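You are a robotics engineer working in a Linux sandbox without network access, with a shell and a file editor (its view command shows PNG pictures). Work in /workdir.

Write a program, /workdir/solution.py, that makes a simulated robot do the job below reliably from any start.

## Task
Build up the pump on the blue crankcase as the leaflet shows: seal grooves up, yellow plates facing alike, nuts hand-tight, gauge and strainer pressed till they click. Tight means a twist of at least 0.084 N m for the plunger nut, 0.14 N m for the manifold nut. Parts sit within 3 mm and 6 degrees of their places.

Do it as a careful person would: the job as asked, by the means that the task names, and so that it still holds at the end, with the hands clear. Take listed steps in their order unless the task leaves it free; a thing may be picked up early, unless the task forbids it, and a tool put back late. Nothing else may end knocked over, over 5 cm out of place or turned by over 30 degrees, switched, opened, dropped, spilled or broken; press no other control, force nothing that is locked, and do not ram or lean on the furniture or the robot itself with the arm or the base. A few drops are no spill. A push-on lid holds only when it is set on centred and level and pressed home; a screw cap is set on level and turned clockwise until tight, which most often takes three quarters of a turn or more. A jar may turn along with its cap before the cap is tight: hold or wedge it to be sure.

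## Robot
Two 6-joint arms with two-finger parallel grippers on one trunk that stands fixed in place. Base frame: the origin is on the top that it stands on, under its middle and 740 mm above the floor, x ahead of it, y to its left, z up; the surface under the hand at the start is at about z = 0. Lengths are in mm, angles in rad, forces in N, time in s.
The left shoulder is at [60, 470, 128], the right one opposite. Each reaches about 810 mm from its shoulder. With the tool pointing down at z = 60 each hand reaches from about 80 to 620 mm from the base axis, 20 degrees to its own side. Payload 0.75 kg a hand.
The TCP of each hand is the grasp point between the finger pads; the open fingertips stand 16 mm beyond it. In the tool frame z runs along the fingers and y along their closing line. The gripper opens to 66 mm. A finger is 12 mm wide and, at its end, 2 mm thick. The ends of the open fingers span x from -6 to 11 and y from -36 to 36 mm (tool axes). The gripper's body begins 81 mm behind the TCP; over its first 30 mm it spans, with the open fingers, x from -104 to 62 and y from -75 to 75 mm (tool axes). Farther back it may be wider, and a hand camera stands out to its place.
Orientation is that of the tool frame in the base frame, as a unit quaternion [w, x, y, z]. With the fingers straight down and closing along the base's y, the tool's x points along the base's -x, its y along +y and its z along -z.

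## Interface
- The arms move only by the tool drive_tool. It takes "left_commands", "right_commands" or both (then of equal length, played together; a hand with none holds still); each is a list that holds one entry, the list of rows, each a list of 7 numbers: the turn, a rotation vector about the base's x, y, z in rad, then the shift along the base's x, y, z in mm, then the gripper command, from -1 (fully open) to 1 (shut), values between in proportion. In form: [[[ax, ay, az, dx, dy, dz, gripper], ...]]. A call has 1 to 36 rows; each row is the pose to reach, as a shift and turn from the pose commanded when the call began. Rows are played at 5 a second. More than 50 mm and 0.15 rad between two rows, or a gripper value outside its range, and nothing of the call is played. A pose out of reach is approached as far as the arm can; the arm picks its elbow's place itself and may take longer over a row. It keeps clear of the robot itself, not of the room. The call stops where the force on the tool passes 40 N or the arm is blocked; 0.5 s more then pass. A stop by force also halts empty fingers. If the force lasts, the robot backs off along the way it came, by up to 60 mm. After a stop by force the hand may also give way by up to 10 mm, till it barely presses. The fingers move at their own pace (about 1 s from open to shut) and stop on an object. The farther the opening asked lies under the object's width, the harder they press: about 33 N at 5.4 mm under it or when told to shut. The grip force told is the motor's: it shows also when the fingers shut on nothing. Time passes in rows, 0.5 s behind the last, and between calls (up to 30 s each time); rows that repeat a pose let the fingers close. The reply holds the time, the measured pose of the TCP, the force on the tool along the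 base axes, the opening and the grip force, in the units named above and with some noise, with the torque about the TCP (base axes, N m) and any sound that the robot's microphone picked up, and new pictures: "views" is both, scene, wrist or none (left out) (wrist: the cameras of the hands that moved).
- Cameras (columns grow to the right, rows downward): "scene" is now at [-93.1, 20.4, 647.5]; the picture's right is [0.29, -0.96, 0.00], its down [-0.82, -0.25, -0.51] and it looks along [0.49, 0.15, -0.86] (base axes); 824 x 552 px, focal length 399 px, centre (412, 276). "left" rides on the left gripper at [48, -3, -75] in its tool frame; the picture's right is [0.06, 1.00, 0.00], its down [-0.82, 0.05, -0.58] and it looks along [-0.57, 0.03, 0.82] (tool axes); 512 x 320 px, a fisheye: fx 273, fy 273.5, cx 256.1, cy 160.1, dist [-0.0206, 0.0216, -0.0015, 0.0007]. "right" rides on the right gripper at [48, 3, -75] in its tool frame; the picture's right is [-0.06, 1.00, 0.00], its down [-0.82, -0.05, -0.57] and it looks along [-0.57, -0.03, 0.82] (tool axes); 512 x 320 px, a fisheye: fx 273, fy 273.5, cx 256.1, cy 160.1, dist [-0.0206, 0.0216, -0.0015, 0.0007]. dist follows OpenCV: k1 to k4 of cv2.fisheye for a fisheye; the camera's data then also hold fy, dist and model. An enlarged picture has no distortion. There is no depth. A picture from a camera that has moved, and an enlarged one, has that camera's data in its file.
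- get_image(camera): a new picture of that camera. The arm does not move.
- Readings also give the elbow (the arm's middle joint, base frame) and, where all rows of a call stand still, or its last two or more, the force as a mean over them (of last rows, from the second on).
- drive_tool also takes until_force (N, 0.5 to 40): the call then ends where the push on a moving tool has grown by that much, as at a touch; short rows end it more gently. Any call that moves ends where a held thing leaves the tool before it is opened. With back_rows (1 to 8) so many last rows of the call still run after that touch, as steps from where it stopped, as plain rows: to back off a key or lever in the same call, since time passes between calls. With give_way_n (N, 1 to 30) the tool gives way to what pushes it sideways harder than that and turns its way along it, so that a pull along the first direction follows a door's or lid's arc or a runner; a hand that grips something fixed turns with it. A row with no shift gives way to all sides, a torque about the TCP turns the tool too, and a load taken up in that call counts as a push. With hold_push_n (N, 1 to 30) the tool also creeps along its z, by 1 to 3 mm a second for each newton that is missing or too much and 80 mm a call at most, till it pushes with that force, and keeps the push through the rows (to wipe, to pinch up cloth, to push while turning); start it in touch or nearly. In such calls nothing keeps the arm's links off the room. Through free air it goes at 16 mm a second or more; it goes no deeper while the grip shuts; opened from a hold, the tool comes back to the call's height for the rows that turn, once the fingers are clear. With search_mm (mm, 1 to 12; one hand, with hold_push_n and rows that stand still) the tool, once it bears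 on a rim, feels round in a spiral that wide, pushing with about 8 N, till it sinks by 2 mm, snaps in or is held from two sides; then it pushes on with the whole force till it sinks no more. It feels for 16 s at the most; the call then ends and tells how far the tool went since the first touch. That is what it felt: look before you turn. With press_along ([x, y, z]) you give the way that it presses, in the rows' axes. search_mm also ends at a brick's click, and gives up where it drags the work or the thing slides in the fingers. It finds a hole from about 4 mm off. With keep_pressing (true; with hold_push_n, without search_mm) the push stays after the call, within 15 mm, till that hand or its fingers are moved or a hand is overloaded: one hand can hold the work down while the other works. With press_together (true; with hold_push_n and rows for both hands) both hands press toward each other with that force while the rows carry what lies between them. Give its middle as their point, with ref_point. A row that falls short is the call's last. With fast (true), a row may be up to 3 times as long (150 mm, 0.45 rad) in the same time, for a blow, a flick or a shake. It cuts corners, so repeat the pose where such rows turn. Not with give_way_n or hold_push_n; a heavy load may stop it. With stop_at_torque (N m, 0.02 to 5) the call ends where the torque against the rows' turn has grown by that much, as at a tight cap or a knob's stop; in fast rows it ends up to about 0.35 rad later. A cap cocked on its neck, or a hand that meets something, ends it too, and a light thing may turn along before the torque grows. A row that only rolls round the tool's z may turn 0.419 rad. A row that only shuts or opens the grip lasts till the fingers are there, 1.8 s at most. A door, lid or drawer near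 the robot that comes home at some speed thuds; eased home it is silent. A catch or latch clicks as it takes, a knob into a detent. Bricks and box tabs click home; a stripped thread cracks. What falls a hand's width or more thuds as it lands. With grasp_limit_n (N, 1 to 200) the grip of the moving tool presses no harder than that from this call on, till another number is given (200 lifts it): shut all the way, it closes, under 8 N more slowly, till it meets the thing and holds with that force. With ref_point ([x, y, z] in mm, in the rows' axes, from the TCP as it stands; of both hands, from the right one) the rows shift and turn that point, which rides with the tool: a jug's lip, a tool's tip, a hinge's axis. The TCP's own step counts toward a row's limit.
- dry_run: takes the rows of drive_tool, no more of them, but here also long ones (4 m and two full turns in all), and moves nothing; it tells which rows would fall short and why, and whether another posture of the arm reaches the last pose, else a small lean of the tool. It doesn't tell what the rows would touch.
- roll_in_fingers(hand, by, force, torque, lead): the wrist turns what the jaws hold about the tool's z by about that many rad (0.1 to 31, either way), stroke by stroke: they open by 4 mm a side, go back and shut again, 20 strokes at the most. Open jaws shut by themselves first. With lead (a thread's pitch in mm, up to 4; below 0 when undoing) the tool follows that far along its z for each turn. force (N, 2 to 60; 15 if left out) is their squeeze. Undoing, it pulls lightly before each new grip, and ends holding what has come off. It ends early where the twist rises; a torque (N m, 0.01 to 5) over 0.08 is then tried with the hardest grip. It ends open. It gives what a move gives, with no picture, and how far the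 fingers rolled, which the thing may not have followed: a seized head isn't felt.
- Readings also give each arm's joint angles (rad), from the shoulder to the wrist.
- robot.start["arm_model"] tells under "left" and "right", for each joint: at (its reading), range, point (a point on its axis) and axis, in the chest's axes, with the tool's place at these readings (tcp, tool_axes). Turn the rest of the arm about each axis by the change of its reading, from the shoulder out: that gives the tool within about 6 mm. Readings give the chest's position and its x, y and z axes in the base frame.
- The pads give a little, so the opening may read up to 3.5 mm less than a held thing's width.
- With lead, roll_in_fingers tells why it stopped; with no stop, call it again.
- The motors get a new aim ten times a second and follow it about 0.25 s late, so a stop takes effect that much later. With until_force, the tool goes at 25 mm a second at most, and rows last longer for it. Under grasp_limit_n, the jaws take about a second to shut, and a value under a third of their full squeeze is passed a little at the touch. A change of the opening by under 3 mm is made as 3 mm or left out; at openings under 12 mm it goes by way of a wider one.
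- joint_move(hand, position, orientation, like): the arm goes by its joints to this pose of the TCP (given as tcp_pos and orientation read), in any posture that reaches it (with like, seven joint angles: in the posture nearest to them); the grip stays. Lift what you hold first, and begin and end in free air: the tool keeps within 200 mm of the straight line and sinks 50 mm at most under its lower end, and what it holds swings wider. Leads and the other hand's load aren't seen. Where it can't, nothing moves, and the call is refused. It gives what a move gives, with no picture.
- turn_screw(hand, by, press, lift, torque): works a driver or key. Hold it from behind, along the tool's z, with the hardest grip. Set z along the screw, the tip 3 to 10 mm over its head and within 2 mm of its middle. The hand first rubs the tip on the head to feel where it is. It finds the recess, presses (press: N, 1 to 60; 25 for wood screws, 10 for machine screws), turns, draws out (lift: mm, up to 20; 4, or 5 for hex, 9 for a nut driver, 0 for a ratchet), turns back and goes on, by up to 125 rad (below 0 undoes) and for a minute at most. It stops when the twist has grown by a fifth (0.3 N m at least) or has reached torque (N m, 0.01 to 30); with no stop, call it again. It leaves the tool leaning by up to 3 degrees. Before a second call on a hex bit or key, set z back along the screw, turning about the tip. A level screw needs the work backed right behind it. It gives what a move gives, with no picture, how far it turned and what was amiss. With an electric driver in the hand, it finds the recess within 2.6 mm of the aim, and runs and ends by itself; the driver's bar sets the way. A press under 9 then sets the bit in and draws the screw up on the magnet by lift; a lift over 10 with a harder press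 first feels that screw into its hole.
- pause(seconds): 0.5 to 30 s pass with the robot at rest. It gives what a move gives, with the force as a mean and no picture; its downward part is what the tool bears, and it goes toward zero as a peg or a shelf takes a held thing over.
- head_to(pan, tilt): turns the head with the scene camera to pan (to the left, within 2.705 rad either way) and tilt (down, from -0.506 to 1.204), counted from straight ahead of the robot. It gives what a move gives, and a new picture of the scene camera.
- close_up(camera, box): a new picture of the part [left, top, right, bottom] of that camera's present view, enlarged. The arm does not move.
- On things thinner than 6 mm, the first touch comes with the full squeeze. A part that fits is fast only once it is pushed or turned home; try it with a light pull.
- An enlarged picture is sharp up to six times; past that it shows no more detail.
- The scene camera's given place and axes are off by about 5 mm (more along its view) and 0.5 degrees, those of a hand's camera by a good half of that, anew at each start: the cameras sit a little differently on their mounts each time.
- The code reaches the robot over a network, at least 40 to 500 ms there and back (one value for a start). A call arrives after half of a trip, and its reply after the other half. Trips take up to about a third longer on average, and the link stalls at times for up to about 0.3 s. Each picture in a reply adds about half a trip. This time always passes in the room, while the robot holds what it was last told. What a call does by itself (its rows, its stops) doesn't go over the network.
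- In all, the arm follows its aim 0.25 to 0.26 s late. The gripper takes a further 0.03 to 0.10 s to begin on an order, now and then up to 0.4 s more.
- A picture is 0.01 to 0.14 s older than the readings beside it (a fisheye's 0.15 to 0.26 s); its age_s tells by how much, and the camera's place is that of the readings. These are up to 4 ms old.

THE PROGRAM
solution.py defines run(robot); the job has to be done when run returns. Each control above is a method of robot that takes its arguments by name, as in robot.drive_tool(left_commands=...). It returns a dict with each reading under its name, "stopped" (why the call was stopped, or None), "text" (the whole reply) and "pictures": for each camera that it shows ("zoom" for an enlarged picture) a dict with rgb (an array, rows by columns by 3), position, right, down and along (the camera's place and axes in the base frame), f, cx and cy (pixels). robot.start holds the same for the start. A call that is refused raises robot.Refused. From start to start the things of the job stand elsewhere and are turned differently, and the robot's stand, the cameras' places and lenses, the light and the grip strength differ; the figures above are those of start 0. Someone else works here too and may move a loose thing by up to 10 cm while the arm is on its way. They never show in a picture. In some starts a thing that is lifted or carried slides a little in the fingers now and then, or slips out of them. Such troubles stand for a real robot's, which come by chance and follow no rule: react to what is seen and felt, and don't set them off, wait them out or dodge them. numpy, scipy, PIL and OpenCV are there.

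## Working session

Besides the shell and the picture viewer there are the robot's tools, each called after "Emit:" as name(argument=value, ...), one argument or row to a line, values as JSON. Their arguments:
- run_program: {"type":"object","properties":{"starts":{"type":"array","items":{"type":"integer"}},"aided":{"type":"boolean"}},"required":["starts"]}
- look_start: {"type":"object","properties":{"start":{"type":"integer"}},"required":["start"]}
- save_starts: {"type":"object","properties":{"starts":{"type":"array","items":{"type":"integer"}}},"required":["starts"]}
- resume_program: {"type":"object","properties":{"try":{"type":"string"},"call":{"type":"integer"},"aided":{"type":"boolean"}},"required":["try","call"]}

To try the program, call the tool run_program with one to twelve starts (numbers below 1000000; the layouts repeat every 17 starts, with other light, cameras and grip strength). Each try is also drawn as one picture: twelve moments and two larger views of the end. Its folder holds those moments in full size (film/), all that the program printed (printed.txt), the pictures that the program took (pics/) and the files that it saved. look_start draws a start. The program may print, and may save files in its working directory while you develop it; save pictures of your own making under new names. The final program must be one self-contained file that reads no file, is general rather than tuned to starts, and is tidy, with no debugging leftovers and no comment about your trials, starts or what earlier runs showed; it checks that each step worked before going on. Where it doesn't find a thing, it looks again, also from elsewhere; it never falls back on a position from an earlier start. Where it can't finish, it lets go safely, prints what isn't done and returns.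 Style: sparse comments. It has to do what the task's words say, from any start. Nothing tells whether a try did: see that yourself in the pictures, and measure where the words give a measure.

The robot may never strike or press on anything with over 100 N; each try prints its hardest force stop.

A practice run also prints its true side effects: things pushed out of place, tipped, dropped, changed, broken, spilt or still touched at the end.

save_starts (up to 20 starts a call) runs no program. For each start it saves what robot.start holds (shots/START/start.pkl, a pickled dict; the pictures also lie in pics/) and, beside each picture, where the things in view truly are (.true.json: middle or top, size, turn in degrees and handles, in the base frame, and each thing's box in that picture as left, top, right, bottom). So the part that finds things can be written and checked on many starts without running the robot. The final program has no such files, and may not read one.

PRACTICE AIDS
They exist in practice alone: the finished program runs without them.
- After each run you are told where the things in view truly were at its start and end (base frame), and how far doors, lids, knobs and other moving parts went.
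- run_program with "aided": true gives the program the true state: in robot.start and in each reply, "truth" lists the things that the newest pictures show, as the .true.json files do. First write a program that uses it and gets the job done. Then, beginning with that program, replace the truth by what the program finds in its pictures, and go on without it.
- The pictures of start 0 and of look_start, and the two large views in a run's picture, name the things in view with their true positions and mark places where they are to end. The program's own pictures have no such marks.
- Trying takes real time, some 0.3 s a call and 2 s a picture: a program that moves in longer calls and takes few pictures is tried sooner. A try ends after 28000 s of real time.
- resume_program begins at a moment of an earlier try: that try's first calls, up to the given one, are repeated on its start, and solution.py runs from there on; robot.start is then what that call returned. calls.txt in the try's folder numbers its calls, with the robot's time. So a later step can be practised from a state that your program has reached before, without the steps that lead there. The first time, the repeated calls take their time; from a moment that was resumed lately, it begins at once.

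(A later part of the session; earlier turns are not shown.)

```bash
cd /workdir; cat dev/p4b_spot.py dev/p5_job.py
```

```text
# ---------------------------------------------------------------- finding parts

LEAST_TINGE = dict(black=0.25, white=0.2, brass=0.5, green=0.4, steel=0.33, blue=0.35)


def colour_mask(tints, colour):
    red, yellow, bright = np.moveaxis(tints, -1, 0)
    if colour == "green":
        return (red < -0.2) & (yellow > -0.33)
    if colour == "black":
        return (bright < -0.36) & (red > -0.22) & (red < 0.03) & (yellow < 0) & (yellow > -0.4)
    if colour == "white":
        return (yellow < -0.075) & (yellow > -0.33) & (bright > -0.12)
    if colour == "steel":
        return (yellow < -0.06) & (yellow > -0.36) & (red > -0.2)
    if colour == "brass":
        return ((yellow > 0.06) & (red < 0.12)) | (bright > 0.2)
    if colour == "blue":
        return (yellow < -0.38) & (red < -0.14)
    return (red > 0.1) & (yellow < 0.06)


def spots(view, mask, z, radius, least):
    """The places at the height z where the mask fills a patch of this radius and leaves its surround free."""
    low, cell = vec(-120, -700), 2.0
    flat = view.from_above(mask * view.open, low, (420, 720), z, cell)
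    sides = [2 * int(half / cell) + 1 for half in (0.88 * radius, radius + 3, radius + 9)]
    patch, inner, outer = (cv2.boxFilter(flat, -1, (side, side), normalize=False) for side in sides)
    merit = cv2.GaussianBlur(patch / sides[0] ** 2 - 1.5 * (outer - inner) / (sides[2] ** 2 - sides[1] ** 2), (0, 0), 1)
    rows, columns = np.nonzero((merit > least) & (merit == cv2.dilate(merit, np.ones((11, 11)))))
    return [np.r_[low + cell * vec(columns[k], rows[k]), z] for k in np.argsort(-merit[rows, columns])]


def colour_match(view, mask, clutter, part):
    """0 where the part's outline is in view, has its colour and is ringed by bare wood; else less."""
    scale = view.f / norm(part.middle - view.eye)
    hulls = [cv2.convexHull(np.clip(view.project(corners), -2000, 3000).astype(np.int32))
             for corners in solids(part.kind.shape, part.pose)]
    low, high = np.vstack(hulls).min((0, 1)) - int(6 * scale), np.vstack(hulls).max((0, 1)) + int(6 * scale)
    outside = np.ones((high - low)[::-1], np.uint8)
    for hull in hulls:
        cv2.fillConvexPoly(outside, hull - low, 0)
    away = cv2.distanceTransform(outside, cv2.DIST_L2, 3) / scale
    seen, mask, clutter = (cv2.warpAffine(layer, np.c_[np.eye(2), -low], outside.shape[::-1]) > 0
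                           for layer in (view.open, mask, clutter))
    body, band = (away == 0) & seen, (away > 2) & (away < 6) & seen
    if not body.any() or not band.any():
        return -1.0
    lack, unseen = LEAST_TINGE[part.kind.colour] - mask[body].mean(), 0.9 - body.sum() / (away == 0).sum()
    return -2 * max(0, lack) - 0.6 * max(0, unseen) - 0.5 * mask[band].mean() - 0.35 * clutter[band].mean()


def lying_poses(kind, spot, count=12):
    centred = frame(UP * kind.width / 2, LYING) @ frame(-UP * kind.height / 2)
    return [frame(spot * (1, 1, 0), rot_z(2 * np.pi * k / count)) @ centred for k in range(count)]


def table_spread(pose):
    up = np.abs(pose[2, :3])
    return np.r_[3 - 2.2 * up, 0.003 + 0.2 * up]


def manifold_guesses(view, tints):
    """For each red spot, the manifold's pose that lays its other port on the bluest place."""
    port, guesses = Shape().ring(9.5, MANIFOLD.height, (0, 21), 16).points, []
    for spot in spots(view, np.float32(colour_mask(tints, "red")), MANIFOLD.height, 12, 0.2):
        poses = [pose @ frame((0, 21, 0)) for pose in spun(frame(spot * (1, 1, 0)), np.arange(0, 2 * np.pi, 0.04))]
        yellow = pick_up(tints, view.project([carry(pose, port) for pose in poses]))[..., 1].mean(1)
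        if yellow.min() < -0.24:
            guesses.append([poses[yellow.argmin()]])
    return guesses


def spot_parts(view, kind, tints, posture, wanted):
    """Parts of this kind that the picture may show at wanted places, each with its merit."""
    mask, clutter, found = np.float32(colour_mask(tints, kind.colour)), np.float32(unlike_wood(tints)), []
    if kind is MANIFOLD:
        guesses = manifold_guesses(view, tints)
    elif posture:
        top, least = kind.height * (0.7 if kind.flats else 0.95), 0.6 * LEAST_TINGE[kind.colour] + 0.2 * (kind.colour == "white")
        guesses = [spun(frame(spot * (1, 1, 0)), (0, 0.35, 0.7) if kind.flats else (0,))
                   for spot in spots(view, mask, top, kind.width / 2, least)]
    else:
        guesses = [lying_poses(kind, spot) for spot in spots(view, mask, 0.7 * kind.width, 0.45 * kind.size, 0.15)]
    for poses in [poses for poses in guesses if wanted(poses[0][:3, 3])][:12]:
        if max(colour_match(view, mask, clutter, Part(kind, pose)) for pose in poses[:3]) < -0.75:
            continue
        fits = [view.fit(kind.shape, view.search(kind.shape, pose, 7, UP), table_spread(pose), reaches=(4, 3, 2))
                for pose in poses]
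        fit = max(fits, key=lambda fit: fit.count)
        if not posture:
            poses = [frame(T[:3, 3], rot_z(angle) @ T[:3, :3]) for T in (fit.pose, fit.pose @ kind.end_for_end) for angle in (-0.13, 0, 0.13)]
            fit = max([fit] + [view.fit(kind.shape, view.search(kind.shape, pose, 5, UP), table_spread(pose), reaches=(4, 3, 2))
                               for pose in poses], key=lambda fit: fit.count)
        found.append(Part(kind, fit.pose, fit.share + colour_match(view, mask, clutter, Part(kind, fit.pose))))
    return found


# ---------------------------------------------------------------- getting about

# Tool yaw from the arm's bearing, pitch and roll of the views that calibrate an arm.
CALIBRATION_VIEWS = ((0, 0.1, 0), (1.5, 0, 0), (2.6, -0.2, 0), (0.7, 0.3, 0.3), (-0.7, 0.3, -0.3), (-1.5, 0, 0),
                     (0, -0.25, 0), (0, 0.5, 0))
FREE_SIGHT = unit(vec(-0.25, 0, 1))   # in the tool's axes, the middle of what the fingers leave of the picture


def ways_across(start, goal):
    """Lists of poses from above the start to above the goal: level ways from low to high, then detours at random."""
    def at(T, height):
        return shifted(T, (height - T[2, 3]) * UP)

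    for height in np.r_[np.arange(max(start[2, 3], goal[2, 3]), 320, 20), 320]:
        yield [at(start, height), at(goal, height)]
    random = np.random.default_rng(0)
    for _ in range(250):
        ends = [at(T, random.uniform(T[2, 3], max(T[2, 3], 280))) for T in (start, goal)]
        yield [ends[0], *(shifted(T, random.normal(0, 80, 3) * (1, 1, 0)) for T in ends if random.random() < 0.7), ends[1]]


class Workshop:
    """Moves the arms about the bench, clear of what stands on it."""

    def __init__(self, robot):
        self.link = Link(robot)
        self.arms = self.link.arms
        self.bench = Bench(self.link)
        self.strangers = self.fixtures = None   # what is no part of the job: as last seen, and as at first
        self.parts, self.filled, self.empty = [], [], list(SEATS)
        self.missed = []       # parts that a close look did not bear out
        self.dropped = set()   # kinds of which one has left the hand
        self.calibrated, self.parked = set(), set()

    def pump_shape(self):
        shape = crankcase_shape()
        for seat in self.filled:
            shape.join(seat.kind.shape, (0, seat.y, seat.z), edges=seat.kind is MANIFOLD)
        return shape

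    def things(self, without=None):
        origin = np.mean([arm.errors[16:] * (1, 1, 0) for arm in self.arms], axis=0)
        without = without and (without.instead or without)
        loose = [(part.kind.shape, part.pose) for part in self.parts if part is not without]
        return [(robot_shape(), frame(origin)), (self.pump_shape(), self.bench.pump)] + loose

    def relief(self, without=None):
        return self.strangers.plus(self.things(without))

    def remap(self):
        for arm in self.arms:
            self.park(arm)
        self.strangers = self.bench.map_strangers(self.things())
        keep("wide", self.bench.wide, pump=self.bench.pump, heights=np.uint8(self.strangers.heights)[::1], parts=[(p.kind.name, p.pose, p.merit) for p in self.parts], errors=[a.errors for a in self.arms], filled=[SEATS.index(s) for s in self.filled])  #DBG

    def spare(self, arm, relief, poses, width, load, least):
        """The clearance to spare on the way through these poses, or any value under least. Its ends need less."""
        spare = np.inf
        for q in [arm.joints(poses[0])] + [q for leg in zip(poses, poses[1:]) for q in arm.path(*leg, 20)]:
            T = arm.tool(q)
            from_end = min(norm(T[:2, 3] - end[:2, 3]) for end in (poses[0], poses[-1]))
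            reachable = np.all(q > JOINT_LOW - 0.02) and np.all(q < JOINT_HIGH + 0.02)
            room = relief.room(arm, T, width, min(14, 3 + from_end / 2), load) if reachable else -100
            spare = min(spare, room - min(15, 2 + from_end / 4))
            if spare < least:
                break
        return spare

    def route(self, arm, goal, width, load):
        """Up, across and down, by the first way that clears everything, or else by the best one."""
        relief, start = self.relief(), arm.tool()
        best, most = None, -10
        n = 0  #DBG
        for poses in ways_across(start, goal):
            n += 1  #DBG
            poses = [arm.leant(T, 0.0) for T in poses]
            spare = -np.inf if any(T is None for T in poses) else self.spare(arm, relief, poses, width, load, most)
            if spare > most:
                best, most = poses, spare
            if spare >= 0:
                break
        if most < 0 or len(poses) > 2: say("  tight route", most, n)  #DBG
        if best is None:
            raise Trouble("there is no clear way for the arm")
        return [T for T in best if min(norm(T[:3, 3] - end[:3, 3]) for end in (start, goal)) > 1] + [goal]

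    def travel(self, arm, goal, width=None, load=None):
        for other in self.arms:
            if other is not arm:
                self.park(other)
        self.parked.discard(arm)
        arm.move(*self.route(arm, goal, max(arm.width, width or 0), load), rest=2)
        if width is not None and abs(arm.width - width) > 2.5:
            arm.jaws(width)

    def park(self, arm):
        if arm not in self.parked:
            goal = frame(arm.shoulder + (200, 0, 172), facing(0))
            arm.move(*(self.route(arm, goal, arm.width, None) if self.strangers else [goal]))
            self.parked.add(arm)

    def calibrate(self, arm):
        middle = carry(self.bench.pump, (0, 0, DECK))
        way, good = arm.bearing(middle), 0
        for yaw, pitch, roll in CALIBRATION_VIEWS:
            for lean in np.arange(0, 1.2, 0.1):
                R = turn(-lean * rot_z(way)[:, 1]) @ facing(way + yaw, pitch, roll)
                sight = R @ FREE_SIGHT
                T = frame(middle - 200 * sight - R @ arm.mount[:3, 3], R)
                T = shifted(T, -sight * max(0, (200 if good else 240) - T[2, 3]) / max(0.3, -sight[2]))
                if arm.reaches(T, 0.06):
                    self.travel(arm, T, WIDEST)
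                    view = arm.look(middle, 125)
                    arm.learn_mount(view)
                    good += self.sight_pump(arm, view, 50) is not None
                    break
        say("calibrated", arm.name, good, arm.errors[16:], self.link.reply["time"])  #DBG
        if good < 4:
            raise Trouble(f"the {arm.name} hand's camera did not find the crankcase")
        self.calibrated.add(arm)

    def sight_pump(self, arm, view, radius, learn=True):
        """Finds the pump in a hand's picture, learns from it, and tells where it stands for that arm."""
        view.pose, view.tool = arm.camera(view.q), arm.tool(view.q)
        arm.mask_fingers(view)
        turns = (0, 0.04, -0.04, 0.08, -0.08, 0.12, -0.12)
        fit = view.locate(self.pump_shape(), self.bench.pump, radius, (10, 10, 10, 0.1, 0.1, 0.1), turns, 0.8)
        keep("pump", view, fit=fit.pose, share=fit.share, arm=arm.name, width=arm.width, filled=[SEATS.index(s) for s in self.filled])  #DBG
        if radius < 20: say("  pump", nudge_of(inv(self.bench.pump) @ fit.pose) * (1, 1, 1, 57, 57, 57), fit.share, fit.count)  #DBG
        if fit.share < 0.7 or fit.count < 30:
            return None
        seen = inv(view.pose) @ fit.pose
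        if learn:
            arm.learn(lambda errors: inv(arm.camera(view.q, errors)) @ self.bench.pump, seen, fit.information,
                      (0.3, 0.3, 0.3, 0.003, 0.003, 0.003))
        return arm.camera(view.q) @ seen


# ---------------------------------------------------------------- searching

LIKELY, SURE = 0.5, 0.62   # merits of a find


def crowds(part, other):
    x, y, _ = carry(inv(other.pose), part.middle)
    return (abs(x) < 26 and abs(y) < 92) if other.kind is MANIFOLD else norm((part.middle - other.middle)[:2]) < 19


class Finder(Workshop):
    """Keeps the list of loose parts."""

    def lacking(self, kind, merit=SURE):
        return sum(seat.kind is kind for seat in self.empty) - sum(part.kind is kind and part.merit > merit for part in self.parts)

    def in_area(self, point):
        return -60 < point[0] < 640 and abs(point[1] - self.bench.pump[1, 3]) < 500

    def note(self, view, kinds, tumbled):
        """Adds what the picture shows of these kinds, and keeps the likeliest parts."""
        for corners in solids(self.pump_shape(), self.bench.pump):
            view.cover(corners, 1)
        tints, found = view.tints(), self.parts
        for kind in kinds:
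            usual = int(kind is not STRAINER)
            for posture in (usual, 1 - usual)[:1 + (tumbled and kind is not MANIFOLD)]:
                for part in spot_parts(view, kind, tints, posture, self.in_area):
                    misses = sum(other.kind is kind and crowds(part, other) for other in self.missed)
                    on_fixture = kind in self.dropped and self.fixtures.clearance(part.middle[None] * (1, 1, 0) + 5 * UP) < 0
                    part.merit -= 0.08 * (posture != usual) + 0.08 * misses + 0.3 * on_fixture
                    found.append(part)
        self.parts = []
        for part in sorted(found, key=lambda part: (part.kind is not MANIFOLD, -part.merit)):
            if part.merit > LIKELY and self.lacking(part.kind, 0) > 0 and not any(crowds(part, other) for other in self.parts):
                self.parts.append(part)
        keep("note", view, parts=[(p.kind.name, p.pose, p.merit) for p in self.parts])  #DBG

    def scan(self, kinds, near, tumbled=False):
        """Looks the table over with the head's camera, till no part of these kinds lacks."""
        tiles = [vec(x, self.bench.pump[1, 3] + y, 0) for x in (90, 270, 480) for y in (-310, 0, 310)]
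        for tile in sorted(tiles, key=lambda tile: norm(tile - near)):
            kinds = [kind for kind in kinds if self.lacking(kind) > 0]
            if kinds:
                self.note(self.bench.zoom(tile, 1.9), kinds, tumbled)

    def hiding_places(self):
        """Spots behind the tall things, as the head sees them."""
        tall = [part.middle for part in self.parts if part.kind.height > 40]
        places = [spot + 45 * unit((spot - self.bench.wide.eye) * (1, 1, 0)) for spot in tall]
        return [place * (1, 1, 0) for place in [self.bench.pump[:3, 3] + (95, y, 0) for y in (60, -60)] + places]

    def peek(self, places, kinds, tumbled=False):
        """Looks at these places from above with a hand's camera, till no part of these kinds lacks."""
        leans = sorted(itertools.product(np.arange(0, 0.9, 0.1), np.arange(-0.6, 0.7, 0.2)),
                       key=lambda lean: lean[0] + 2 * abs(lean[1]))
        for place in places:
            kinds = [kind for kind in kinds if self.lacking(kind) > 0]
            if not kinds:
                return
            arm, relief = min(self.arms, key=lambda arm: norm(arm.shoulder - place)), self.relief()
            for (side, ahead), yaw in itertools.product(leans, (0, 1.5, -1.5)):
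                sight = rot_x(side * arm.sign) @ rot_y(-ahead) @ -UP
                R = turn_onto(-UP, sight) @ facing(arm.bearing(place) + yaw, 0.25)
                T = frame(place - 290 * sight - R @ arm.mount[:3, 3], R)
                if arm.reaches(T, 0.05) and relief.room(arm, T, WIDEST, 15) > 12:
                    self.travel(arm, T, WIDEST)
                    view = arm.look(place, 115)
                    arm.mask_fingers(view)
                    self.note(view, kinds, tumbled)
                    break

    def survey(self):
        """Finds the crankcase, learns how the arms truly stand, and finds the parts."""
        if self.bench.pump is None:
            for arm in self.arms:
                self.park(arm)
            self.bench.find_crankcase()
        self.scan(KINDS, self.bench.pump[:3, 3])
        self.remap()
        for arm in self.arms:
            if arm not in self.calibrated:
                self.calibrate(arm)
        self.peek(self.hiding_places(), KINDS)
        self.remap()
        self.fixtures = self.strangers
        say("SURVEY", self.bench.pump[:3, 3], yaw_of(self.bench.pump), [(p.kind.name, *p.middle[:2].round().tolist(), round(p.merit, 2)) for p in self.parts], "lacking", [(k.name, self.lacking(k, 0)) for k in KINDS if self.lacking(k, 0)], self.link.reply["time"])  #DBG

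    def search(self, kind, near):
        """Looks everywhere for the parts of this kind that lack, however they lie."""
        for arm in self.arms:
            self.park(arm)
        self.scan([kind], near, True)
        places = sorted(self.hiding_places() + [near], key=lambda place: norm(place - near))
        self.peek(places, [kind], True)
        if self.lacking(kind, 0) > 0:
            grid = [vec(x, self.bench.pump[1, 3] + y, 0) for x in (110, 290, 470) for y in range(-360, 361, 180)]
            self.peek(sorted(grid, key=lambda place: norm(place - near)), [kind], True)
        self.remap()
        say("SEARCH", near, [(p.kind.name, *p.middle[:2].round().tolist(), p.posture, round(p.merit, 2)) for p in self.parts if p.kind is kind], "lacking", self.lacking(kind, 0), self.link.reply["time"])  #DBG
```

```bash
cd /workdir; cat dev/p6_handle.py
```

```text
# ---------------------------------------------------------------- planning a carry

GAP = 5.5          # between each open finger and the part
PAD_MIDDLE = 3.3   # along the tool's x
SPINS = np.arange(24) * np.pi / 12
# The leans of the grips that serve to set a part down, by its posture before and after.
TABLE_LEANS = {(1, 1): (0, 0.2, -0.2, 0.4, -0.4, -0.6, 0.6, 0.8, -0.8), 
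               (0, 0): (-1.57, 1.57, -1.3, 1.85, -1.85, 1.3, -1.0, 2.15),
               (0, 1): (-0.7, -0.64, -0.76, -0.9), (1, 0): (-0.8, -0.65, -0.95), (-1, 0): (-2.3, -2.24, -2.38)}


def lowest_tip(T, width):
    return min(carry(T, finger_corners(width, side, FINGER[:1]))[:, 2].min() for side in (-1, 1))


def top_of(kind, pose):
    return carry(pose, kind.hull)[:, 2].max()


def resting(kind, spot, posture):
    """The poses in which a part can rest on a spot of the table."""
    return spun(frame(spot * (1, 1, 0)), SPINS) if posture else lying_poses(kind, spot, len(SPINS))


class Plan:
    """A carry: the arm, its pose in the part's frame, and the part's poses before and after."""

    def __init__(self, part, arm, grip, lean, source, target, merit):
        self.part, self.kind, self.arm, self.grip, self.lean = part, part.kind, arm, grip, lean
        self.source, self.target, self.merit = source, target, merit
        self.seat = None
        self.held = None   # while the part is held: its pose in the tool's frame
        self.rest = None   # once the part is on its rod or in its hole: its pose
        self.clicked, self.twists = False, []

    @property
    def goal(self):
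        return self.target @ inv(self.held)

    @property
    def high(self):
        return self.rest[2, 3] - self.target[2, 3]


class Planner(Finder):
    """Chooses arms, grips and places."""

    boldness = 0.0   # how much of the clearance may be missing

    def rate(self, arm, T, relief, width, rise, floor=0.0):
        """How good a pose is to work at, coming from rise above it. A stretched arm works badly."""
        above = shifted(T, rise * UP)
        margin = arm.margin(T) if T[2, 2] < -0.3 else 0
        margin = min(margin, arm.margin(above) + 0.03) if margin > 0 else 0
        if margin < 0.05 - 0.003 * self.boldness or arm.joints(above)[2] < 0.76 - 0.02 * self.boldness:
            return -np.inf
        q, room = arm.joints(T), relief.room(arm, T, width, floor=floor)
        strain = np.maximum(0, vec(1.3 - q[2], abs(q[5]) - 2.2, abs(q[3]) - 1.2, 0.14 - margin)) @ (10, 3, 3, 40)
        return min(room, 6) + 0.2 * np.clip(room, 0, 14) - strain if room > -self.boldness else -np.inf

    def opening(self, kind):
        return min(WIDEST, kind.width + 2 * GAP - min(4, self.boldness))

    def grips(self, part, leans):
        """The tool's poses in the part's frame, each with its lean and its cost. A wide part on its side may be taken aslant."""
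        kind, up = part.kind, part.pose[2, :3]
        hold = kind.hold if part.posture or kind in PLUGS else kind.height / 2
        for lean in leans:
            if part.posture:
                spins = [(spin, 0) for spin in ((-np.pi / 2, np.pi / 2) if kind is MANIFOLD else (0,))]
            else:
                spins = [(np.pi * (lean > 0) + roll, abs(roll)) for roll in (0, 0.35, -0.35)[:1 + 2 * (kind.width > 20)]]
            for spin, roll in spins:
                grip = frame(hold * UP, facing(spin, lean)) @ frame(-vec(PAD_MIDDLE, 0, TIP - 3))
                if not roll:
                    grip = shifted(grip, up * max(0, 2.2 - lowest_tip(part.level_pose() @ grip, kind.width)))
                yield grip, lean, 9 * abs(abs(lean) - abs(leans[0])) + 20 * roll

    def best_source(self, arm, part, grip, relief, near=None):
        """The best of the poses that the part may be taken to have. A nut turns a little as the fingers close."""
        kind, rated = part.kind, []
        spins = SPINS if part.posture and kind is not MANIFOLD else SPINS[:1]
        for spin, pose in zip(spins, spun(part.level_pose(), spins)):
            askew = abs(wrap(spin, np.pi / 3)) * (kind.flats == 6)
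            if askew < 0.3:
                T = pose @ grip
                merit = self.rate(arm, T, relief, self.opening(kind), 45) - 12 * askew
                rated.append((merit - (0 if near is None else 2 * np.abs(arm.joints(T) - near).max()), pose))
        return max(rated, key=lambda pair: pair[0])

    def plan(self, part, targets, leans, rise, floor=0.0):
        """The best way to take the part to one of these poses, or None."""
        relief, best = self.relief(part), None
        for grip, lean, awkward in self.grips(part, leans):
            for arm in self.arms:
                cost = awkward + 20 * max(0, SURE + 0.1 - part.merit)
                cost += sum(2 + 3 * (other == lean) for by, other in part.failed if by is arm)
                if best and best.merit > 16.5 - cost:
                    continue
                merit, source = self.best_source(arm, part, grip, relief)
                if merit > -np.inf:
                    merits = [self.rate(arm, target @ grip, relief, part.kind.width + 9, rise, floor) for target in targets]
                    merit += max(merits) - cost
                    if merit > (best.merit if best else -np.inf):
                        best = Plan(part, arm, grip, lean, source, targets[np.argmax(merits)], merit)
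        return best

    def plan_to_seat(self, part, seat):
        kind = part.kind
        if part.posture < 0 or kind.flats and not part.posture:
            return None
        leans = [lean for lean in (0, 0.2, -0.2, 0.4, -0.4, -0.6, 0.6, -0.8) if abs(lean) <= kind.lean]
        targets = spun(self.bench.pump @ seat.pose, [0] if kind is MANIFOLD else SPINS)
        plan = self.plan(part, targets, leans if part.posture else (-0.9, -0.75, -1.05, -1.2), seat.way + 12, seat.floor)
        if plan:
            plan.seat = seat
        return plan

    def can_grip(self, part, leans, relief):
        return any(self.best_source(arm, part, grip, relief)[0] > -np.inf for grip, *_ in self.grips(part, leans) for arm in self.arms)

    def can_go_on(self, part, seat, relief):
        if part.posture or part.kind in PLUGS:
            return self.plan_to_seat(part, seat) is not None
        return self.can_grip(part, TABLE_LEANS[0, 1][:1], relief)

    def plan_to_table(self, part, seat, posture):
        """A carry to a free spot from which the part, resting in this posture, can go on toward its seat."""
        kind, relief, leans, tried = part.kind, self.relief(part), TABLE_LEANS[part.posture, posture], []
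        if not self.can_grip(part, leans, relief):
            return None
        spots = [vec(x, y, 1) for x in range(120, 461, 15) for y in range(-240, 241, 15)]
        for spot in sorted(spots, key=lambda spot: np.hypot(spot[0] - 165, 0.5 * spot[1])):
            if len(tried) == 14 or any(norm(spot - other) < 40 for other in tried) or relief.clearance(spot[None]) < 30:
                continue
            targets = [pose for pose in resting(kind, spot, posture) if relief.clearance(carry(pose, kind.hull) * (1, 1, 0)) > 20]
            tried += [spot] * bool(targets)
            if kind is MANIFOLD or not posture:
                targets = [pose for pose in targets[::2] if self.can_go_on(Part(kind, pose, instead=part), seat, relief)]
            elif targets and not self.can_go_on(Part(kind, targets[0], instead=part), seat, relief):
                continue
            plan = self.plan(part, targets, leans, 45) if targets else None
            if plan:
                return plan
        return None

    def next_carry(self, parts, seats):
        """To a seat if that can be, else to a better spot. A part that is upside down is first laid on its side."""
        best = None
        for seat, part in itertools.product(seats, parts):
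            plan = self.plan_to_seat(part, seat)
            if plan and (best is None or plan.merit > best.merit):
                best = plan
            if best and best.merit > 11:
                break
        for part in parts:
            lying_serves = part.kind is STRAINER or part.kind is GAUGE and not part.posture
            for posture in (0,) if part.posture < 0 or lying_serves else (1,) if part.posture else (1, 0):
                best = best or self.plan_to_table(part, seats[0], posture)
        return best

    def choose(self, kind):
        parts = sorted((part for part in self.parts if part.kind is kind), key=lambda part: len(part.failed))
        for self.boldness in (0, 3, 7, 12):
            best = self.next_carry(parts, [seat for seat in self.empty if seat.kind is kind])
            if best:
                say("PLAN", kind.name, best.part.middle, "->", best.seat.y if best.seat else best.target[:3, 3], best.arm.name, "lean", best.lean, "merit", best.merit, "bold", self.boldness, "t", self.link.reply["time"], clock())  #DBG
                return best
        raise Trouble(f"no {kind.name} can be gripped" if parts else f"no {kind.name} was found")


# ---------------------------------------------------------------- handling

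# Leeways of a pose: level, in height, in tilt and in yaw.
ROUGH, NEAT, EXACT = vec(1.8, 3, 0.035, 0.05), vec(1.2, 0.8, 0.03, 0.04), vec(0.7, 1.5, 0.022, 0.05)


def measure(view, part, radius):
    """The fit of a part that rests on the table within radius of where it is thought to be."""
    kind, pose = part.kind, part.level_pose()
    up = np.abs(pose[2, :3])
    spread = np.r_[3 - up, 0.003 + 0.2 * up]
    turns = {0: (0,), 2: (0, 0.04, -0.04), 6: (0, 0.26, -0.26, 0.52)}[kind.flats] if part.posture else (0, 0.1, -0.1, 0.2, -0.2)
    fit = view.locate(kind.shape, pose, radius, spread, turns, 0.8, UP)
    if fit.share > 0.8:
        return fit
    starts = [frame(T[:3, 3] + (x, y, 0), rot_z(angle) @ T[:3, :3])
              for T in (pose, fit.pose) for x in (-3, 0, 3) for y in (-3, 0, 3) for angle in turns[:3]]
    return max(fit, view.best_fit(kind.shape, starts, spread), key=lambda fit: fit.count)


def lies_reversed(view, kind, fit, other):
    """Whether other, the fit of the part turned end for end, is the true one. A seal's back is plain."""
    if kind not in GROOVES:
        return other.share > max(0.45, fit.share + 0.1) and other.count > fit.count
    facing_us = fit if carry(inv(fit.pose), view.eye)[2] > 0 else other
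    circles = [carry(facing_us.pose, Shape().ring(r, kind.height).points) for r in np.linspace(*GROOVES[kind], 9)]
    shades = np.median(pick_up(view.image, view.project(circles)).mean(2), axis=1)
    say("  shades", (100 * shades).round())  #DBG
    return other.share > 0.33 and (shades.max() > 1.3 * shades.min()) == (facing_us is other)


class Handler(Planner):
    """Picks parts up and puts them down."""

    def see(self, arm, part, radius):
        """Measures a part on the table with the hand's camera, and which way round it lies if that is in doubt."""
        kind = part.kind
        view = arm.look(part.middle, radius + 0.7 * kind.size)
        arm.mask_fingers(view)
        fit = measure(view, part, radius)
        keep("see", view, fit=fit.pose, share=fit.share, kind=kind.name, arm=arm.name, width=arm.width)  #DBG
        say("  see", kind.name, fit.pose[:3, 3], "moved", fit.pose[:3, 3] - part.pose[:3, 3], fit.share)  #DBG
        if kind is not MANIFOLD and (part.posture < 1 or kind in self.dropped) and part.reversals < 2:
            other = measure(view, Part(kind, fit.pose @ kind.end_for_end), radius)
            say("  reversed", fit.share, fit.count, "->", other.share, other.count)  #DBG
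            if lies_reversed(view, kind, fit, other):
                part.pose, part.reversals = other.pose, part.reversals + 1
                raise Trouble(f"the {kind.name} lies the other way round")
        if fit.share < 0.33:
            self.parts.remove(part)
            self.missed.append(part)
            raise Trouble(f"the {kind.name} is not where it was")
        part.pose = fit.pose

    def holds(self, plan):
        return plan.held is not None and plan.arm.grip > 0.99 and -0.45 < plan.arm.width / plan.kind.width - 1 < 0.25

    def check_grip(self, plan):
        if not self.holds(plan):
            raise Trouble(f"the {plan.kind.name} is not in the hand")

    def in_hand(self, plan):
        """Measures how the part sits between the fingers."""
        self.check_grip(plan)
        arm, kind, held = plan.arm, plan.kind, plan.held
        view = arm.look(carry(arm.tool() @ held, UP * kind.height / 2), 8 + 0.6 * kind.size)
        arm.mask_fingers(view)
        shape = kind.shape.squashed(min(1, (arm.width + 0.4) / kind.width)) if kind in (OIL_SEAL, WATER_SEAL) else kind.shape
        across = np.abs(held[1, :3])
        spread = np.r_[2 - 1.5 * across, 0.012 + 0.001 * kind.size * across]
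        fit = view.best_fit(shape, [view.tool @ shifted(held, (x, 0, 0)) for x in (0, -1.5, 1.5, -3, 3, -5, 5)], spread)
        keep("held", view, fit=fit.pose, share=fit.share, kind=kind.name, arm=arm.name, width=arm.width, held=held)  #DBG
        say("  held", (inv(view.tool) @ fit.pose)[:3, 3], "change", nudge_of(inv(view.tool @ held) @ fit.pose) * (1, 1, 1, 57, 57, 57), fit.share, arm.width)  #DBG
        if fit.share > 0.35:
            plan.held = inv(view.tool) @ fit.pose

    def above(self, part, T, gap):
        return shifted(T, UP * (top_of(part.kind, part.pose) + gap - lowest_tip(T, part.kind.width)))

    def pick(self, plan):
        """Takes the part off the table."""
        part, arm, kind = plan.part, plan.arm, plan.kind
        pad = carry(inv(plan.grip), UP * kind.hold)
        self.travel(arm, self.above(part, plan.source @ plan.grip, 25), self.opening(kind))
        for radius in (22, 6):
            self.see(arm, part, radius)
            merit, plan.source = self.best_source(arm, part, plan.grip, self.relief(part), arm.q)
            if merit == -np.inf:
                raise Trouble(f"there is no room to grip the {kind.name}")
            goal = plan.source @ plan.grip
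            hover = self.above(part, goal, 7)
            if norm(arm.miss(goal, pad)[3:]) > 0.15:
                self.travel(arm, hover)
            elif radius > 6:
                arm.move(hover, pace=8, rest=2)
        arm.settle(hover, pad, ROUGH)
        arm.move(shifted(goal, UP), pace=4, rest=1)
        if not arm.settle(goal, pad, NEAT) and norm(arm.miss(goal, pad)[:3]) > 3:
            raise Trouble(f"the fingers do not get round the {kind.name}")
        held = inv(arm.tool()) @ plan.source
        plan.held = shifted(held, (0, -held[1, 3], 0))
        self.parts.remove(part)
        arm.jaws(0, 2 if kind.squeeze > 8 else 4, grasp_limit_n=kind.squeeze)
        say("  shut", arm.width, arm.reading("gripper_force"), arm.miss(goal, pad)[:3], self.link.reply["time"])  #DBG
        self.check_grip(plan)
        arm.move(self.above(part, goal, 15), pace=8)
        self.check_grip(plan)

    def bring(self, plan, by):
        """Carries the held part till it is this far from its target, and measures how it is held."""
        self.travel(plan.arm, shifted(plan.goal, by), load=carry(plan.held, plan.kind.hull))
        self.in_hand(plan)

    def release(self, plan):
        plan.held = None
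        plan.arm.jaws(min(WIDEST, plan.kind.width + 9), 2)

    def rise(self, arm, height):
        """Lifts the fingertips straight up to this height, as far as the arm can."""
        T = arm.tool()
        way = height - lowest_tip(T, arm.width)
        if way > 1:
            arm.move(arm.leant(shifted(T, way * UP), 0.0) if way > 45 else shifted(T, way * UP), pace=8, rest=2, free=False)

    def set_down(self, plan):
        """Puts the held part on the table."""
        part, arm = plan.part, plan.arm
        self.bring(plan, 25 * UP)
        foot = plan.held[:3, 3]
        arm.move(shifted(plan.goal, 5 * UP), pace=5, rest=1)
        arm.settle(shifted(plan.goal, 4 * UP), foot, vec(3, 2, 0.015, 0.05))
        arm.lower(shifted(plan.goal, -3 * UP), foot, ROUGH)
        self.check_grip(plan)
        part.pose = arm.tool() @ plan.held
        part.pose[2, 3] = plan.target[2, 3]
        say("  down", part.pose[:3, 3], "target", plan.target[:3, 3])  #DBG
        self.parts.append(part)
        self.release(plan)
        self.rise(arm, top_of(plan.kind, part.pose) + 8)
```

```bash
cd /workdir; cat dev/p7_run.py dev/p8_main.py
```

```text
# ---------------------------------------------------------------- fitting

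PECKS = [(0, 0, 0)] * 2 + [(r * np.cos(a), r * np.sin(a), 0) for r in (1.0, 1.9) for a in r + np.arange(5) * 2.513]
PITCH, FACET = 1.25, np.pi / 3
TIGHT = {PLUNGER_NUT: 0.084, CAP_NUT: 0.14}   # N m
TWIST_DOUBT = 0.11
NUT_GRIP = frame(3 * UP, facing(0)) @ frame(-vec(PAD_MIDDLE, 0, TIP))


class Fitter(Handler):
    """Fits a held part to the pump."""

    def take_aim(self, plan):
        """Brings the part over its seat, and sets its target by the pump as this hand's camera sees it."""
        arm, kind, over = plan.arm, plan.kind, (plan.seat.way + 10) * UP
        aside, relief = 0 * UP, self.relief()
        if kind is MANIFOLD:
            aside = max((self.bench.pump[:3, 0] * x for x in (-80, 80, -50, 50)), key=lambda by: norm(by) / 20
                        + self.rate(arm, shifted(plan.goal, over + by), relief, kind.width, 0))
        self.bring(plan, over + aside)
        view = arm.look(carry(arm.tool(), (15, 0, 60)) - 0.8 * aside, 120)
        for corners in solids(kind.shape, view.tool @ plan.held):
            view.cover(corners)
        pump = self.sight_pump(arm, view, 8, learn=kind is not MANIFOLD)
        if pump is not None:
            plan.target = pump @ inv(self.bench.pump) @ plan.target
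        if kind is MANIFOLD:
            arm.move(shifted(plan.goal, over), pace=12, rest=1)

    def place(self, plan):
        """Puts the held part on its rod or into its hole, as far as it goes with ease, and opens the fingers."""
        arm, kind, seat = plan.arm, plan.kind, plan.seat
        if kind.flats == 6:
            lowest, highest = self.roll_range(arm, plan.target, kind)
            first_turn = min(highest - lowest, np.pi)
            plan.target = plan.target @ frame(R=rot_z((lowest + highest + first_turn) / 2))
        self.take_aim(plan)
        leeway = vec(0.7, 1.5, 0.01, 0.007) if kind is MANIFOLD else EXACT
        for peck in PECKS:
            goal, foot = shifted(plan.goal, peck), plan.held[:3, 3]
            arm.settle(shifted(goal, (seat.way + 2) * UP), foot, leeway)
            left = arm.lower(shifted(goal, (seat.way - seat.bite) * UP), foot, leeway)
            say("  peck", peck, left, arm.width, self.link.reply["time"])  #DBG
            self.check_grip(plan)
            if left < 1.5 and (self.start_thread(plan, first_turn) if kind.flats == 6 else self.slide_home(plan, goal)):
                break
            arm.move(shifted(goal, (seat.way + 4) * UP), pace=4, rest=1, free=False)
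            self.in_hand(plan)
        else:
            raise Trouble(f"the {kind.name} does not go on")
        self.release(plan)

    def slide_home(self, plan, goal):
        """Takes the part on down; presses plugs and the manifold. Returns False if a plug sticks in the mouth of its port."""
        arm, kind, foot, clicks = plan.arm, plan.kind, plan.held[:3, 3], self.link.clicks
        plan.rest = arm.tool() @ plan.held
        if plan.high > 10 and kind not in PLUGS:
            arm.move(shifted(goal, 5 * UP), pace=4, free=False)
        arm.lower(shifted(goal, -2 * UP), foot, ROUGH)
        say("  home", -arm.miss(goal, foot)[2], arm.width, self.link.reply["time"])  #DBG
        for force in (14, 19) if kind in PLUGS else (10,) * (kind is MANIFOLD):
            if self.link.clicks == clicks and self.holds(plan):
                arm.press(force, foot)
                say("  pressed", -arm.miss(goal, foot)[2], arm.width)  #DBG
        plan.clicked, plan.rest = self.link.clicks > clicks, arm.tool() @ plan.held
        if kind in PLUGS and not plan.clicked and plan.high > 4:
            plan.rest = None
        return plan.rest is not None

    def inspect(self, plan, most=8.0):
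        """Whether the hand's camera finds the part on its rod or in its hole, up to most above its seat."""
        arm, kind, seat = plan.arm, plan.kind, plan.seat
        pose, shape = frame(plan.target[:3, 3], self.bench.pump[:3, :3]), kind.shape
        if not kind.flats:
            shape = Shape().join(shape).join(self.pump_shape(), (0, -seat.y, -seat.z), edges=False)
        view = arm.look(carry(pose, UP * (kind.height + most) / 2), 12 + 0.6 * kind.size + most / 2)
        arm.mask_fingers(view)
        starts = [T for high in np.arange(0, most, 2.5) for T in spun(shifted(pose, high * UP), SPINS[:4 if kind.flats == 6 else 1])]
        fit = view.best_fit(shape, starts, (0.4, 0.4, 3, 0.01, 0.01, 0.3 if kind.flats == 6 else 0.01))
        keep("seated", view, fit=fit.pose, share=fit.share, kind=kind.name, arm=arm.name, width=arm.width, seat=SEATS.index(seat), at=pose, filled=[SEATS.index(s) for s in self.filled])  #DBG
        say("  seated", carry(inv(pose), fit.pose[:3, 3]), fit.share, fit.count)  #DBG
        if fit.share > 0.5:
            plan.rest = fit.pose
        return fit.share > 0.5

    def tamp(self, plan, force):
        """Presses the part down with the fingertips, and feels how high it then sits."""
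        arm, seat = plan.arm, plan.seat
        top = carry(plan.target, UP * plan.kind.height)
        tip, R = vec(PAD_MIDDLE, 0, TIP), arm.tool()[:3, :3]
        goal = frame(top, turn_onto(R[:, 2], -UP) @ R) @ frame(-tip)
        if self.rate(arm, goal, self.relief(), seat.span, 20, top[2]) == -np.inf:
            goal = frame(top, R) @ frame(-tip)
            goal = shifted(goal, UP * (top[2] - lowest_tip(goal, seat.span)))
        hover = shifted(goal, (max(0, plan.high) + 5) * UP)
        arm.move(hover, pace=5, rest=1, free=False)
        arm.settle(hover, tip, vec(1.2, 2, 0.02, 0.05))
        arm.jaws(seat.span, 2)
        arm.lower(shifted(goal, -3 * UP), tip, NEAT * (1, 2, 0.7, 1))
        say("  before tamp", -arm.miss(goal, tip)[2], arm.width)  #DBG
        arm.press(force, tip)
        plan.rest = shifted(plan.target, -arm.miss(goal, tip)[2] * UP)
        say("  after tamp", plan.high, arm.width)  #DBG

    def withdraw(self, plan):
        self.release(plan)
        self.rise(plan.arm, max(plan.seat.entry, top_of(plan.kind, plan.rest)) + 8)

    def look_over(self, plan):
        """Takes the fingers off the part and looks for it, at its seat and then all along its way."""
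        self.withdraw(plan)
        return self.inspect(plan) or self.inspect(plan, plan.seat.way + 6)

    def press_home(self, plan):
        """Presses seals home, plugs till they click, and other parts if they are not seen to be down."""
        kind, felt = plan.kind, np.inf
        for force in (0, 10, 16, 21):
            if force:
                clicks = self.link.clicks
                self.tamp(plan, force + 4 * (kind in PLUGS and force < 20))
                felt, plan.clicked = plan.high, plan.clicked or self.link.clicks > clicks
            seen = self.look_over(plan)
            down = seen and plan.high < (4 if kind is MANIFOLD else 2.2) or abs(felt) < 1.8 and not (seen and plan.high > 4)
            if kind in PLUGS and plan.clicked or kind not in PLUGS and down and (force or kind not in GROOVES):
                return
            if not seen and felt < -3:
                plan.rest = None
                raise Trouble(f"the {kind.name} is not at its seat")
            if not seen and not force:
                plan.rest = shifted(plan.target, (max(0, plan.high) + 6) * UP)
        if kind not in PLUGS or not (seen and down):
            self.take_off(plan)
            raise Trouble(f"the {kind.name} does not go home")

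    def take_off(self, plan):
        """Grips a part that is stuck on its way, so that it can be put back on the table."""
        arm, kind = plan.arm, plan.kind
        pose = shifted(plan.target, max(0, plan.high) * UP)
        goal, pad = pose @ plan.grip, carry(inv(plan.grip), UP * kind.hold)
        arm.move(shifted(goal, UP * max(3, -arm.miss(goal, pad)[2])), pace=8, rest=1, free=False)
        arm.lower(goal, pad, NEAT)
        arm.jaws(0, 3, grasp_limit_n=max(6, kind.squeeze))
        plan.held, plan.rest = inv(arm.tool()) @ pose, None

    # Nuts.

    def roll_range(self, arm, nut, kind):
        """The widest range of angles through which the open hand can roll round a nut."""
        relief, posts, fingers = self.relief(), self.pump_shape(), finger_points(kind.width + 9, 1.5)
        angles = arm.sign * arm.joints(nut @ NUT_GRIP)[5] + np.arange(-2.7, 2.71, 0.06)
        rooms = []
        for T in (pose @ NUT_GRIP for pose in spun(nut, angles)):
            clear = arm.reaches(T) and relief.room(arm, T, kind.width + 9, floor=STUD_TOP + 4) > 3
            rooms.append(posts.clearance(carry(inv(self.bench.pump) @ shifted(T, -2.5 * UP), fingers)) if clear else -1)
        for least in (2.5, 1.5, 0):
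            runs = [list(run) for free, run in itertools.groupby(range(len(angles)), lambda k: rooms[k] > least) if free]
            widest = max(runs, key=lambda run: len(run) - 0.05 * abs(np.mean(run) - len(angles) / 2), default=[])
            if len(widest) > 23:
                return angles[widest[0]], angles[widest[-1]]
        raise Trouble(f"there is no room to turn the {kind.name}")

    def roll_path(self, arm, nut, grip, first, last, step):
        angles = np.linspace(first, last, int(abs(last - first) / step) + 2)[1:]
        return [arm.joints(pose @ grip) for pose in spun(nut, angles)]

    def start_thread(self, plan, angle):
        """Gives the nut its first turn, and tries with a light pull whether the thread has taken."""
        arm, foot = plan.arm, plan.held[:3, 3]
        nut, lead = shifted(plan.target, (plan.seat.way - plan.seat.bite - 0.5) * UP), arm.strain(3, foot)
        arm.play(arm.spaced([q + lead for q in self.roll_path(arm, nut, inv(plan.held), 0, -angle, 0.12)]))
        self.check_grip(plan)
        low, slack = arm.tool(), arm.q.copy()
        arm.play(arm.spaced([slack] + [slack + arm.strain(-force, foot) for force in (1, 2, 3, 4, 4)]))
        risen = arm.tool()[2, 3] - low[2, 3]
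        say("  first turn", angle, "at", (low @ plan.held)[2, 3] - nut[2, 3], "pull", risen, arm.width, arm.reading("wrist_force"))  #DBG
        if risen > 4:
            return False
        plan.rest = frame(carry(low, foot), rot_z(yaw_of(low @ plan.held)))
        return True

    def turn_nut(self, plan, nut, first, last, feel):
        """Grips the nut and turns it. With feel, it ends where the twist has grown or the nut forces the fingers apart.

        Returns the angle reached and why it ended early."""
        arm = plan.arm
        if not feel:
            aims = [arm.aim] + arm.spaced(self.roll_path(arm, nut, NUT_GRIP, first, last, 0.12))
            stopped = arm.play(aims, [1.0] * len(aims))
            plan.twists.append(arm.reading("wrist_torque")[2])
            return last, stopped
        arm.jaws(0)
        narrowest, angle = arm.width, first
        for ahead in np.linspace(first, last, int((first - last) / 0.3) + 2)[1:]:
            stopped, angle = arm.play(arm.spaced(self.roll_path(arm, nut, NUT_GRIP, angle, ahead, 0.1))), ahead
            plan.twists.append(arm.reading("wrist_torque")[2])
            say("      feel", round(angle, 2), plan.twists[-1], arm.width, arm.reading("gripper_force"), stopped and stopped[-50:-37], np.median(plan.twists))  #DBG
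            if plan.twists[-1] - np.median(plan.twists) > TIGHT[plan.kind] + TWIST_DOUBT:
                return angle, FIRM
            if stopped or arm.width > narrowest + 0.5:
                return angle, stopped or SLIPPED
            narrowest = min(narrowest, arm.width)
        return angle, None

    def screw_down(self, plan):
        """Turns the nut till the twist is well over what is asked, or till it forces the fingers apart thrice running."""
        arm, kind, home = plan.arm, plan.kind, plan.target
        lowest, highest = self.roll_range(arm, home, kind)
        span = FACET * np.clip((highest - lowest) // FACET, 1, 3)
        end = max(lowest, (lowest + highest - span) / 2)
        left, flats, foot = plan.high, yaw_of(inv(home) @ plan.rest), inv(NUT_GRIP)[:3, 3]
        slips, since = 0, np.inf
        say("  range", lowest, highest, "left", left)  #DBG
        for stroke in range(70):
            first = flats + FACET * np.floor((min(highest, end + span + FACET / 2) + 1e-6 - flats) / FACET)
            nut, now = shifted(home, max(0, left) * UP), arm.sign * (arm.joints(home @ NUT_GRIP)[5] - arm.q[5])
            above = shifted(nut, UP * max(0, -arm.miss(nut @ NUT_GRIP, foot)[2] - 2))
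            arm.follow(self.roll_path(arm, above, NUT_GRIP, now, first, 0.125), 1, True, kind.width + 9.5)
            arm.settle(nut @ frame(R=rot_z(first)) @ NUT_GRIP, foot, vec(1.6, 1.4, 0.03, 0.08))
            if stroke % 4 == 1 and left > 1 and self.inspect(plan, plan.seat.way):
                left = plan.high - 1
            feel = slips or left < 0.4 + PITCH * (first - end) / (2 * np.pi)
            last, stopped = self.turn_nut(plan, nut, first, max(lowest, min(end, first - 1.2)) if feel else end, feel)
            left, since = left - PITCH * (first - last) / (2 * np.pi), since + first - last
            say("  stroke", stroke, round(first, 2), round(last, 2), "left", round(left, 2), stopped and stopped[-13:], arm.width, arm.miss(nut @ frame(R=rot_z(last)) @ NUT_GRIP, foot)[:3], self.link.reply["time"])  #DBG
            flats = last + (0.25 if stopped else FACET / 2 * (arm.width > 0.945 * kind.width + 0.9))
            if stopped == FIRM:
                return
            if stopped and SLIPPED not in stopped or arm.width < 0.75 * kind.width and not stopped:
                raise Trouble(f"the {kind.name} could not be turned")
            if stopped:
                slips, since = slips * (since < 1.8) + 1, 0
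            slips *= since < 1.8
            if slips == 3:
                return
        raise Trouble(f"the {kind.name} does not come tight")

    def tighten(self, plan):
        for _ in range(3):
            self.screw_down(plan)
            self.withdraw(plan)
            if not self.inspect(plan, plan.seat.way):
                raise Trouble(f"the {plan.kind.name} is not on its thread")
            if plan.high < 1.8:
                return
        if plan.high > 3:
            raise Trouble(f"the {plan.kind.name} does not go home")


# ---------------------------------------------------------------- the job

MOST_STEPS, MOST_SETBACKS, MOST_SEARCHES = 80, 24, 8


class Assembly(Fitter):
    """Takes the leaflet's steps in their order, and mends what goes wrong on the way."""

    def __init__(self, robot):
        super().__init__(robot)
        self.surveyed = False
        self.under_way = None
        self.lost_near, self.searches = None, 0

    def free_hand(self, plan):
        """After a setback: a part still held goes back to where it came from, and the hand rises clear."""
        arm, kind, seat = plan.arm, plan.kind, plan.seat
        plan.part.failed.append((arm, plan.lean))
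        hand = carry(arm.tool(), TIP * UP)
        at_seat = seat is not None and (plan.rest is not None or norm((hand - plan.target[:3, 3])[:2]) < 12 and hand[2] > DECK - 10)
        holding, was_held = plan.rest is None and self.holds(plan), plan.held is not None
        if not holding:
            self.release(plan)
        self.rise(arm, max(hand[2] + 10, (seat.entry + 10 if at_seat else 10) + kind.height * holding + 10))
        if holding:
            plan.target, plan.seat = plan.source, None
            self.set_down(plan)
        elif at_seat:
            self.travel(arm, self.above(Part(kind, shifted(plan.target, seat.way * UP)), plan.target @ plan.grip, 8))
            if not self.inspect(plan, seat.way + 6) and kind.flats == 6:
                plan.rest = None
        if plan.rest is None:
            self.under_way = None
            if not holding:
                self.lost_near = hand * (1, 1, 0)
                self.dropped |= {kind} if was_held or at_seat else set()

    def step(self):
        if not self.surveyed:
            self.survey()
            self.surveyed = True
        if self.under_way:
            self.free_hand(self.under_way)
        kind = self.empty[0].kind
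        if self.under_way is None:
            if self.lacking(kind, 0) > 0 and (self.lost_near is not None or all(part.kind is not kind for part in self.parts)):
                self.searches += 1
                self.search(kind, self.bench.pump[:3, 3] if self.lost_near is None else self.lost_near)
            self.lost_near = None
            self.under_way = self.choose(kind)
            self.pick(self.under_way)
            (self.place if self.under_way.seat else self.set_down)(self.under_way)
        plan = self.under_way
        if plan.seat:
            (self.tighten if kind.flats == 6 else self.press_home)(plan)
            self.empty.remove(plan.seat)
            self.filled.append(plan.seat)
            say("DONE", kind.name, plan.seat.y, "high", plan.high, "t", self.link.reply["time"], clock())  #DBG
        self.under_way = None

    def build(self):
        """Returns why the pump could not be finished, or None."""
        setbacks = 0
        for _ in range(MOST_STEPS):
            try:
                self.step()
            except Trouble as trouble:
                say("TROUBLE", trouble, self.link.reply["time"], clock())  #DBG
                setbacks += 1
                if setbacks > MOST_SETBACKS or self.searches > MOST_SEARCHES:
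                    return str(trouble)
            if not self.empty:
                return None
        return "it took too many steps"

    def leave(self):
        """Puts down what is still held, and takes the hands clear."""
        steps = [lambda: self.under_way and self.free_hand(self.under_way)]
        for step in steps + [lambda arm=arm: self.park(arm) for arm in self.arms]:
            try:
                step()
            except Trouble as trouble:
                print(f"While leaving off: {trouble}.")


def run(robot):
    job = Assembly(robot)
    reason = job.build()
    job.leave()
    if reason:
        print(f"Not done ({reason}):", ", ".join(seat.kind.name for seat in job.empty))
```

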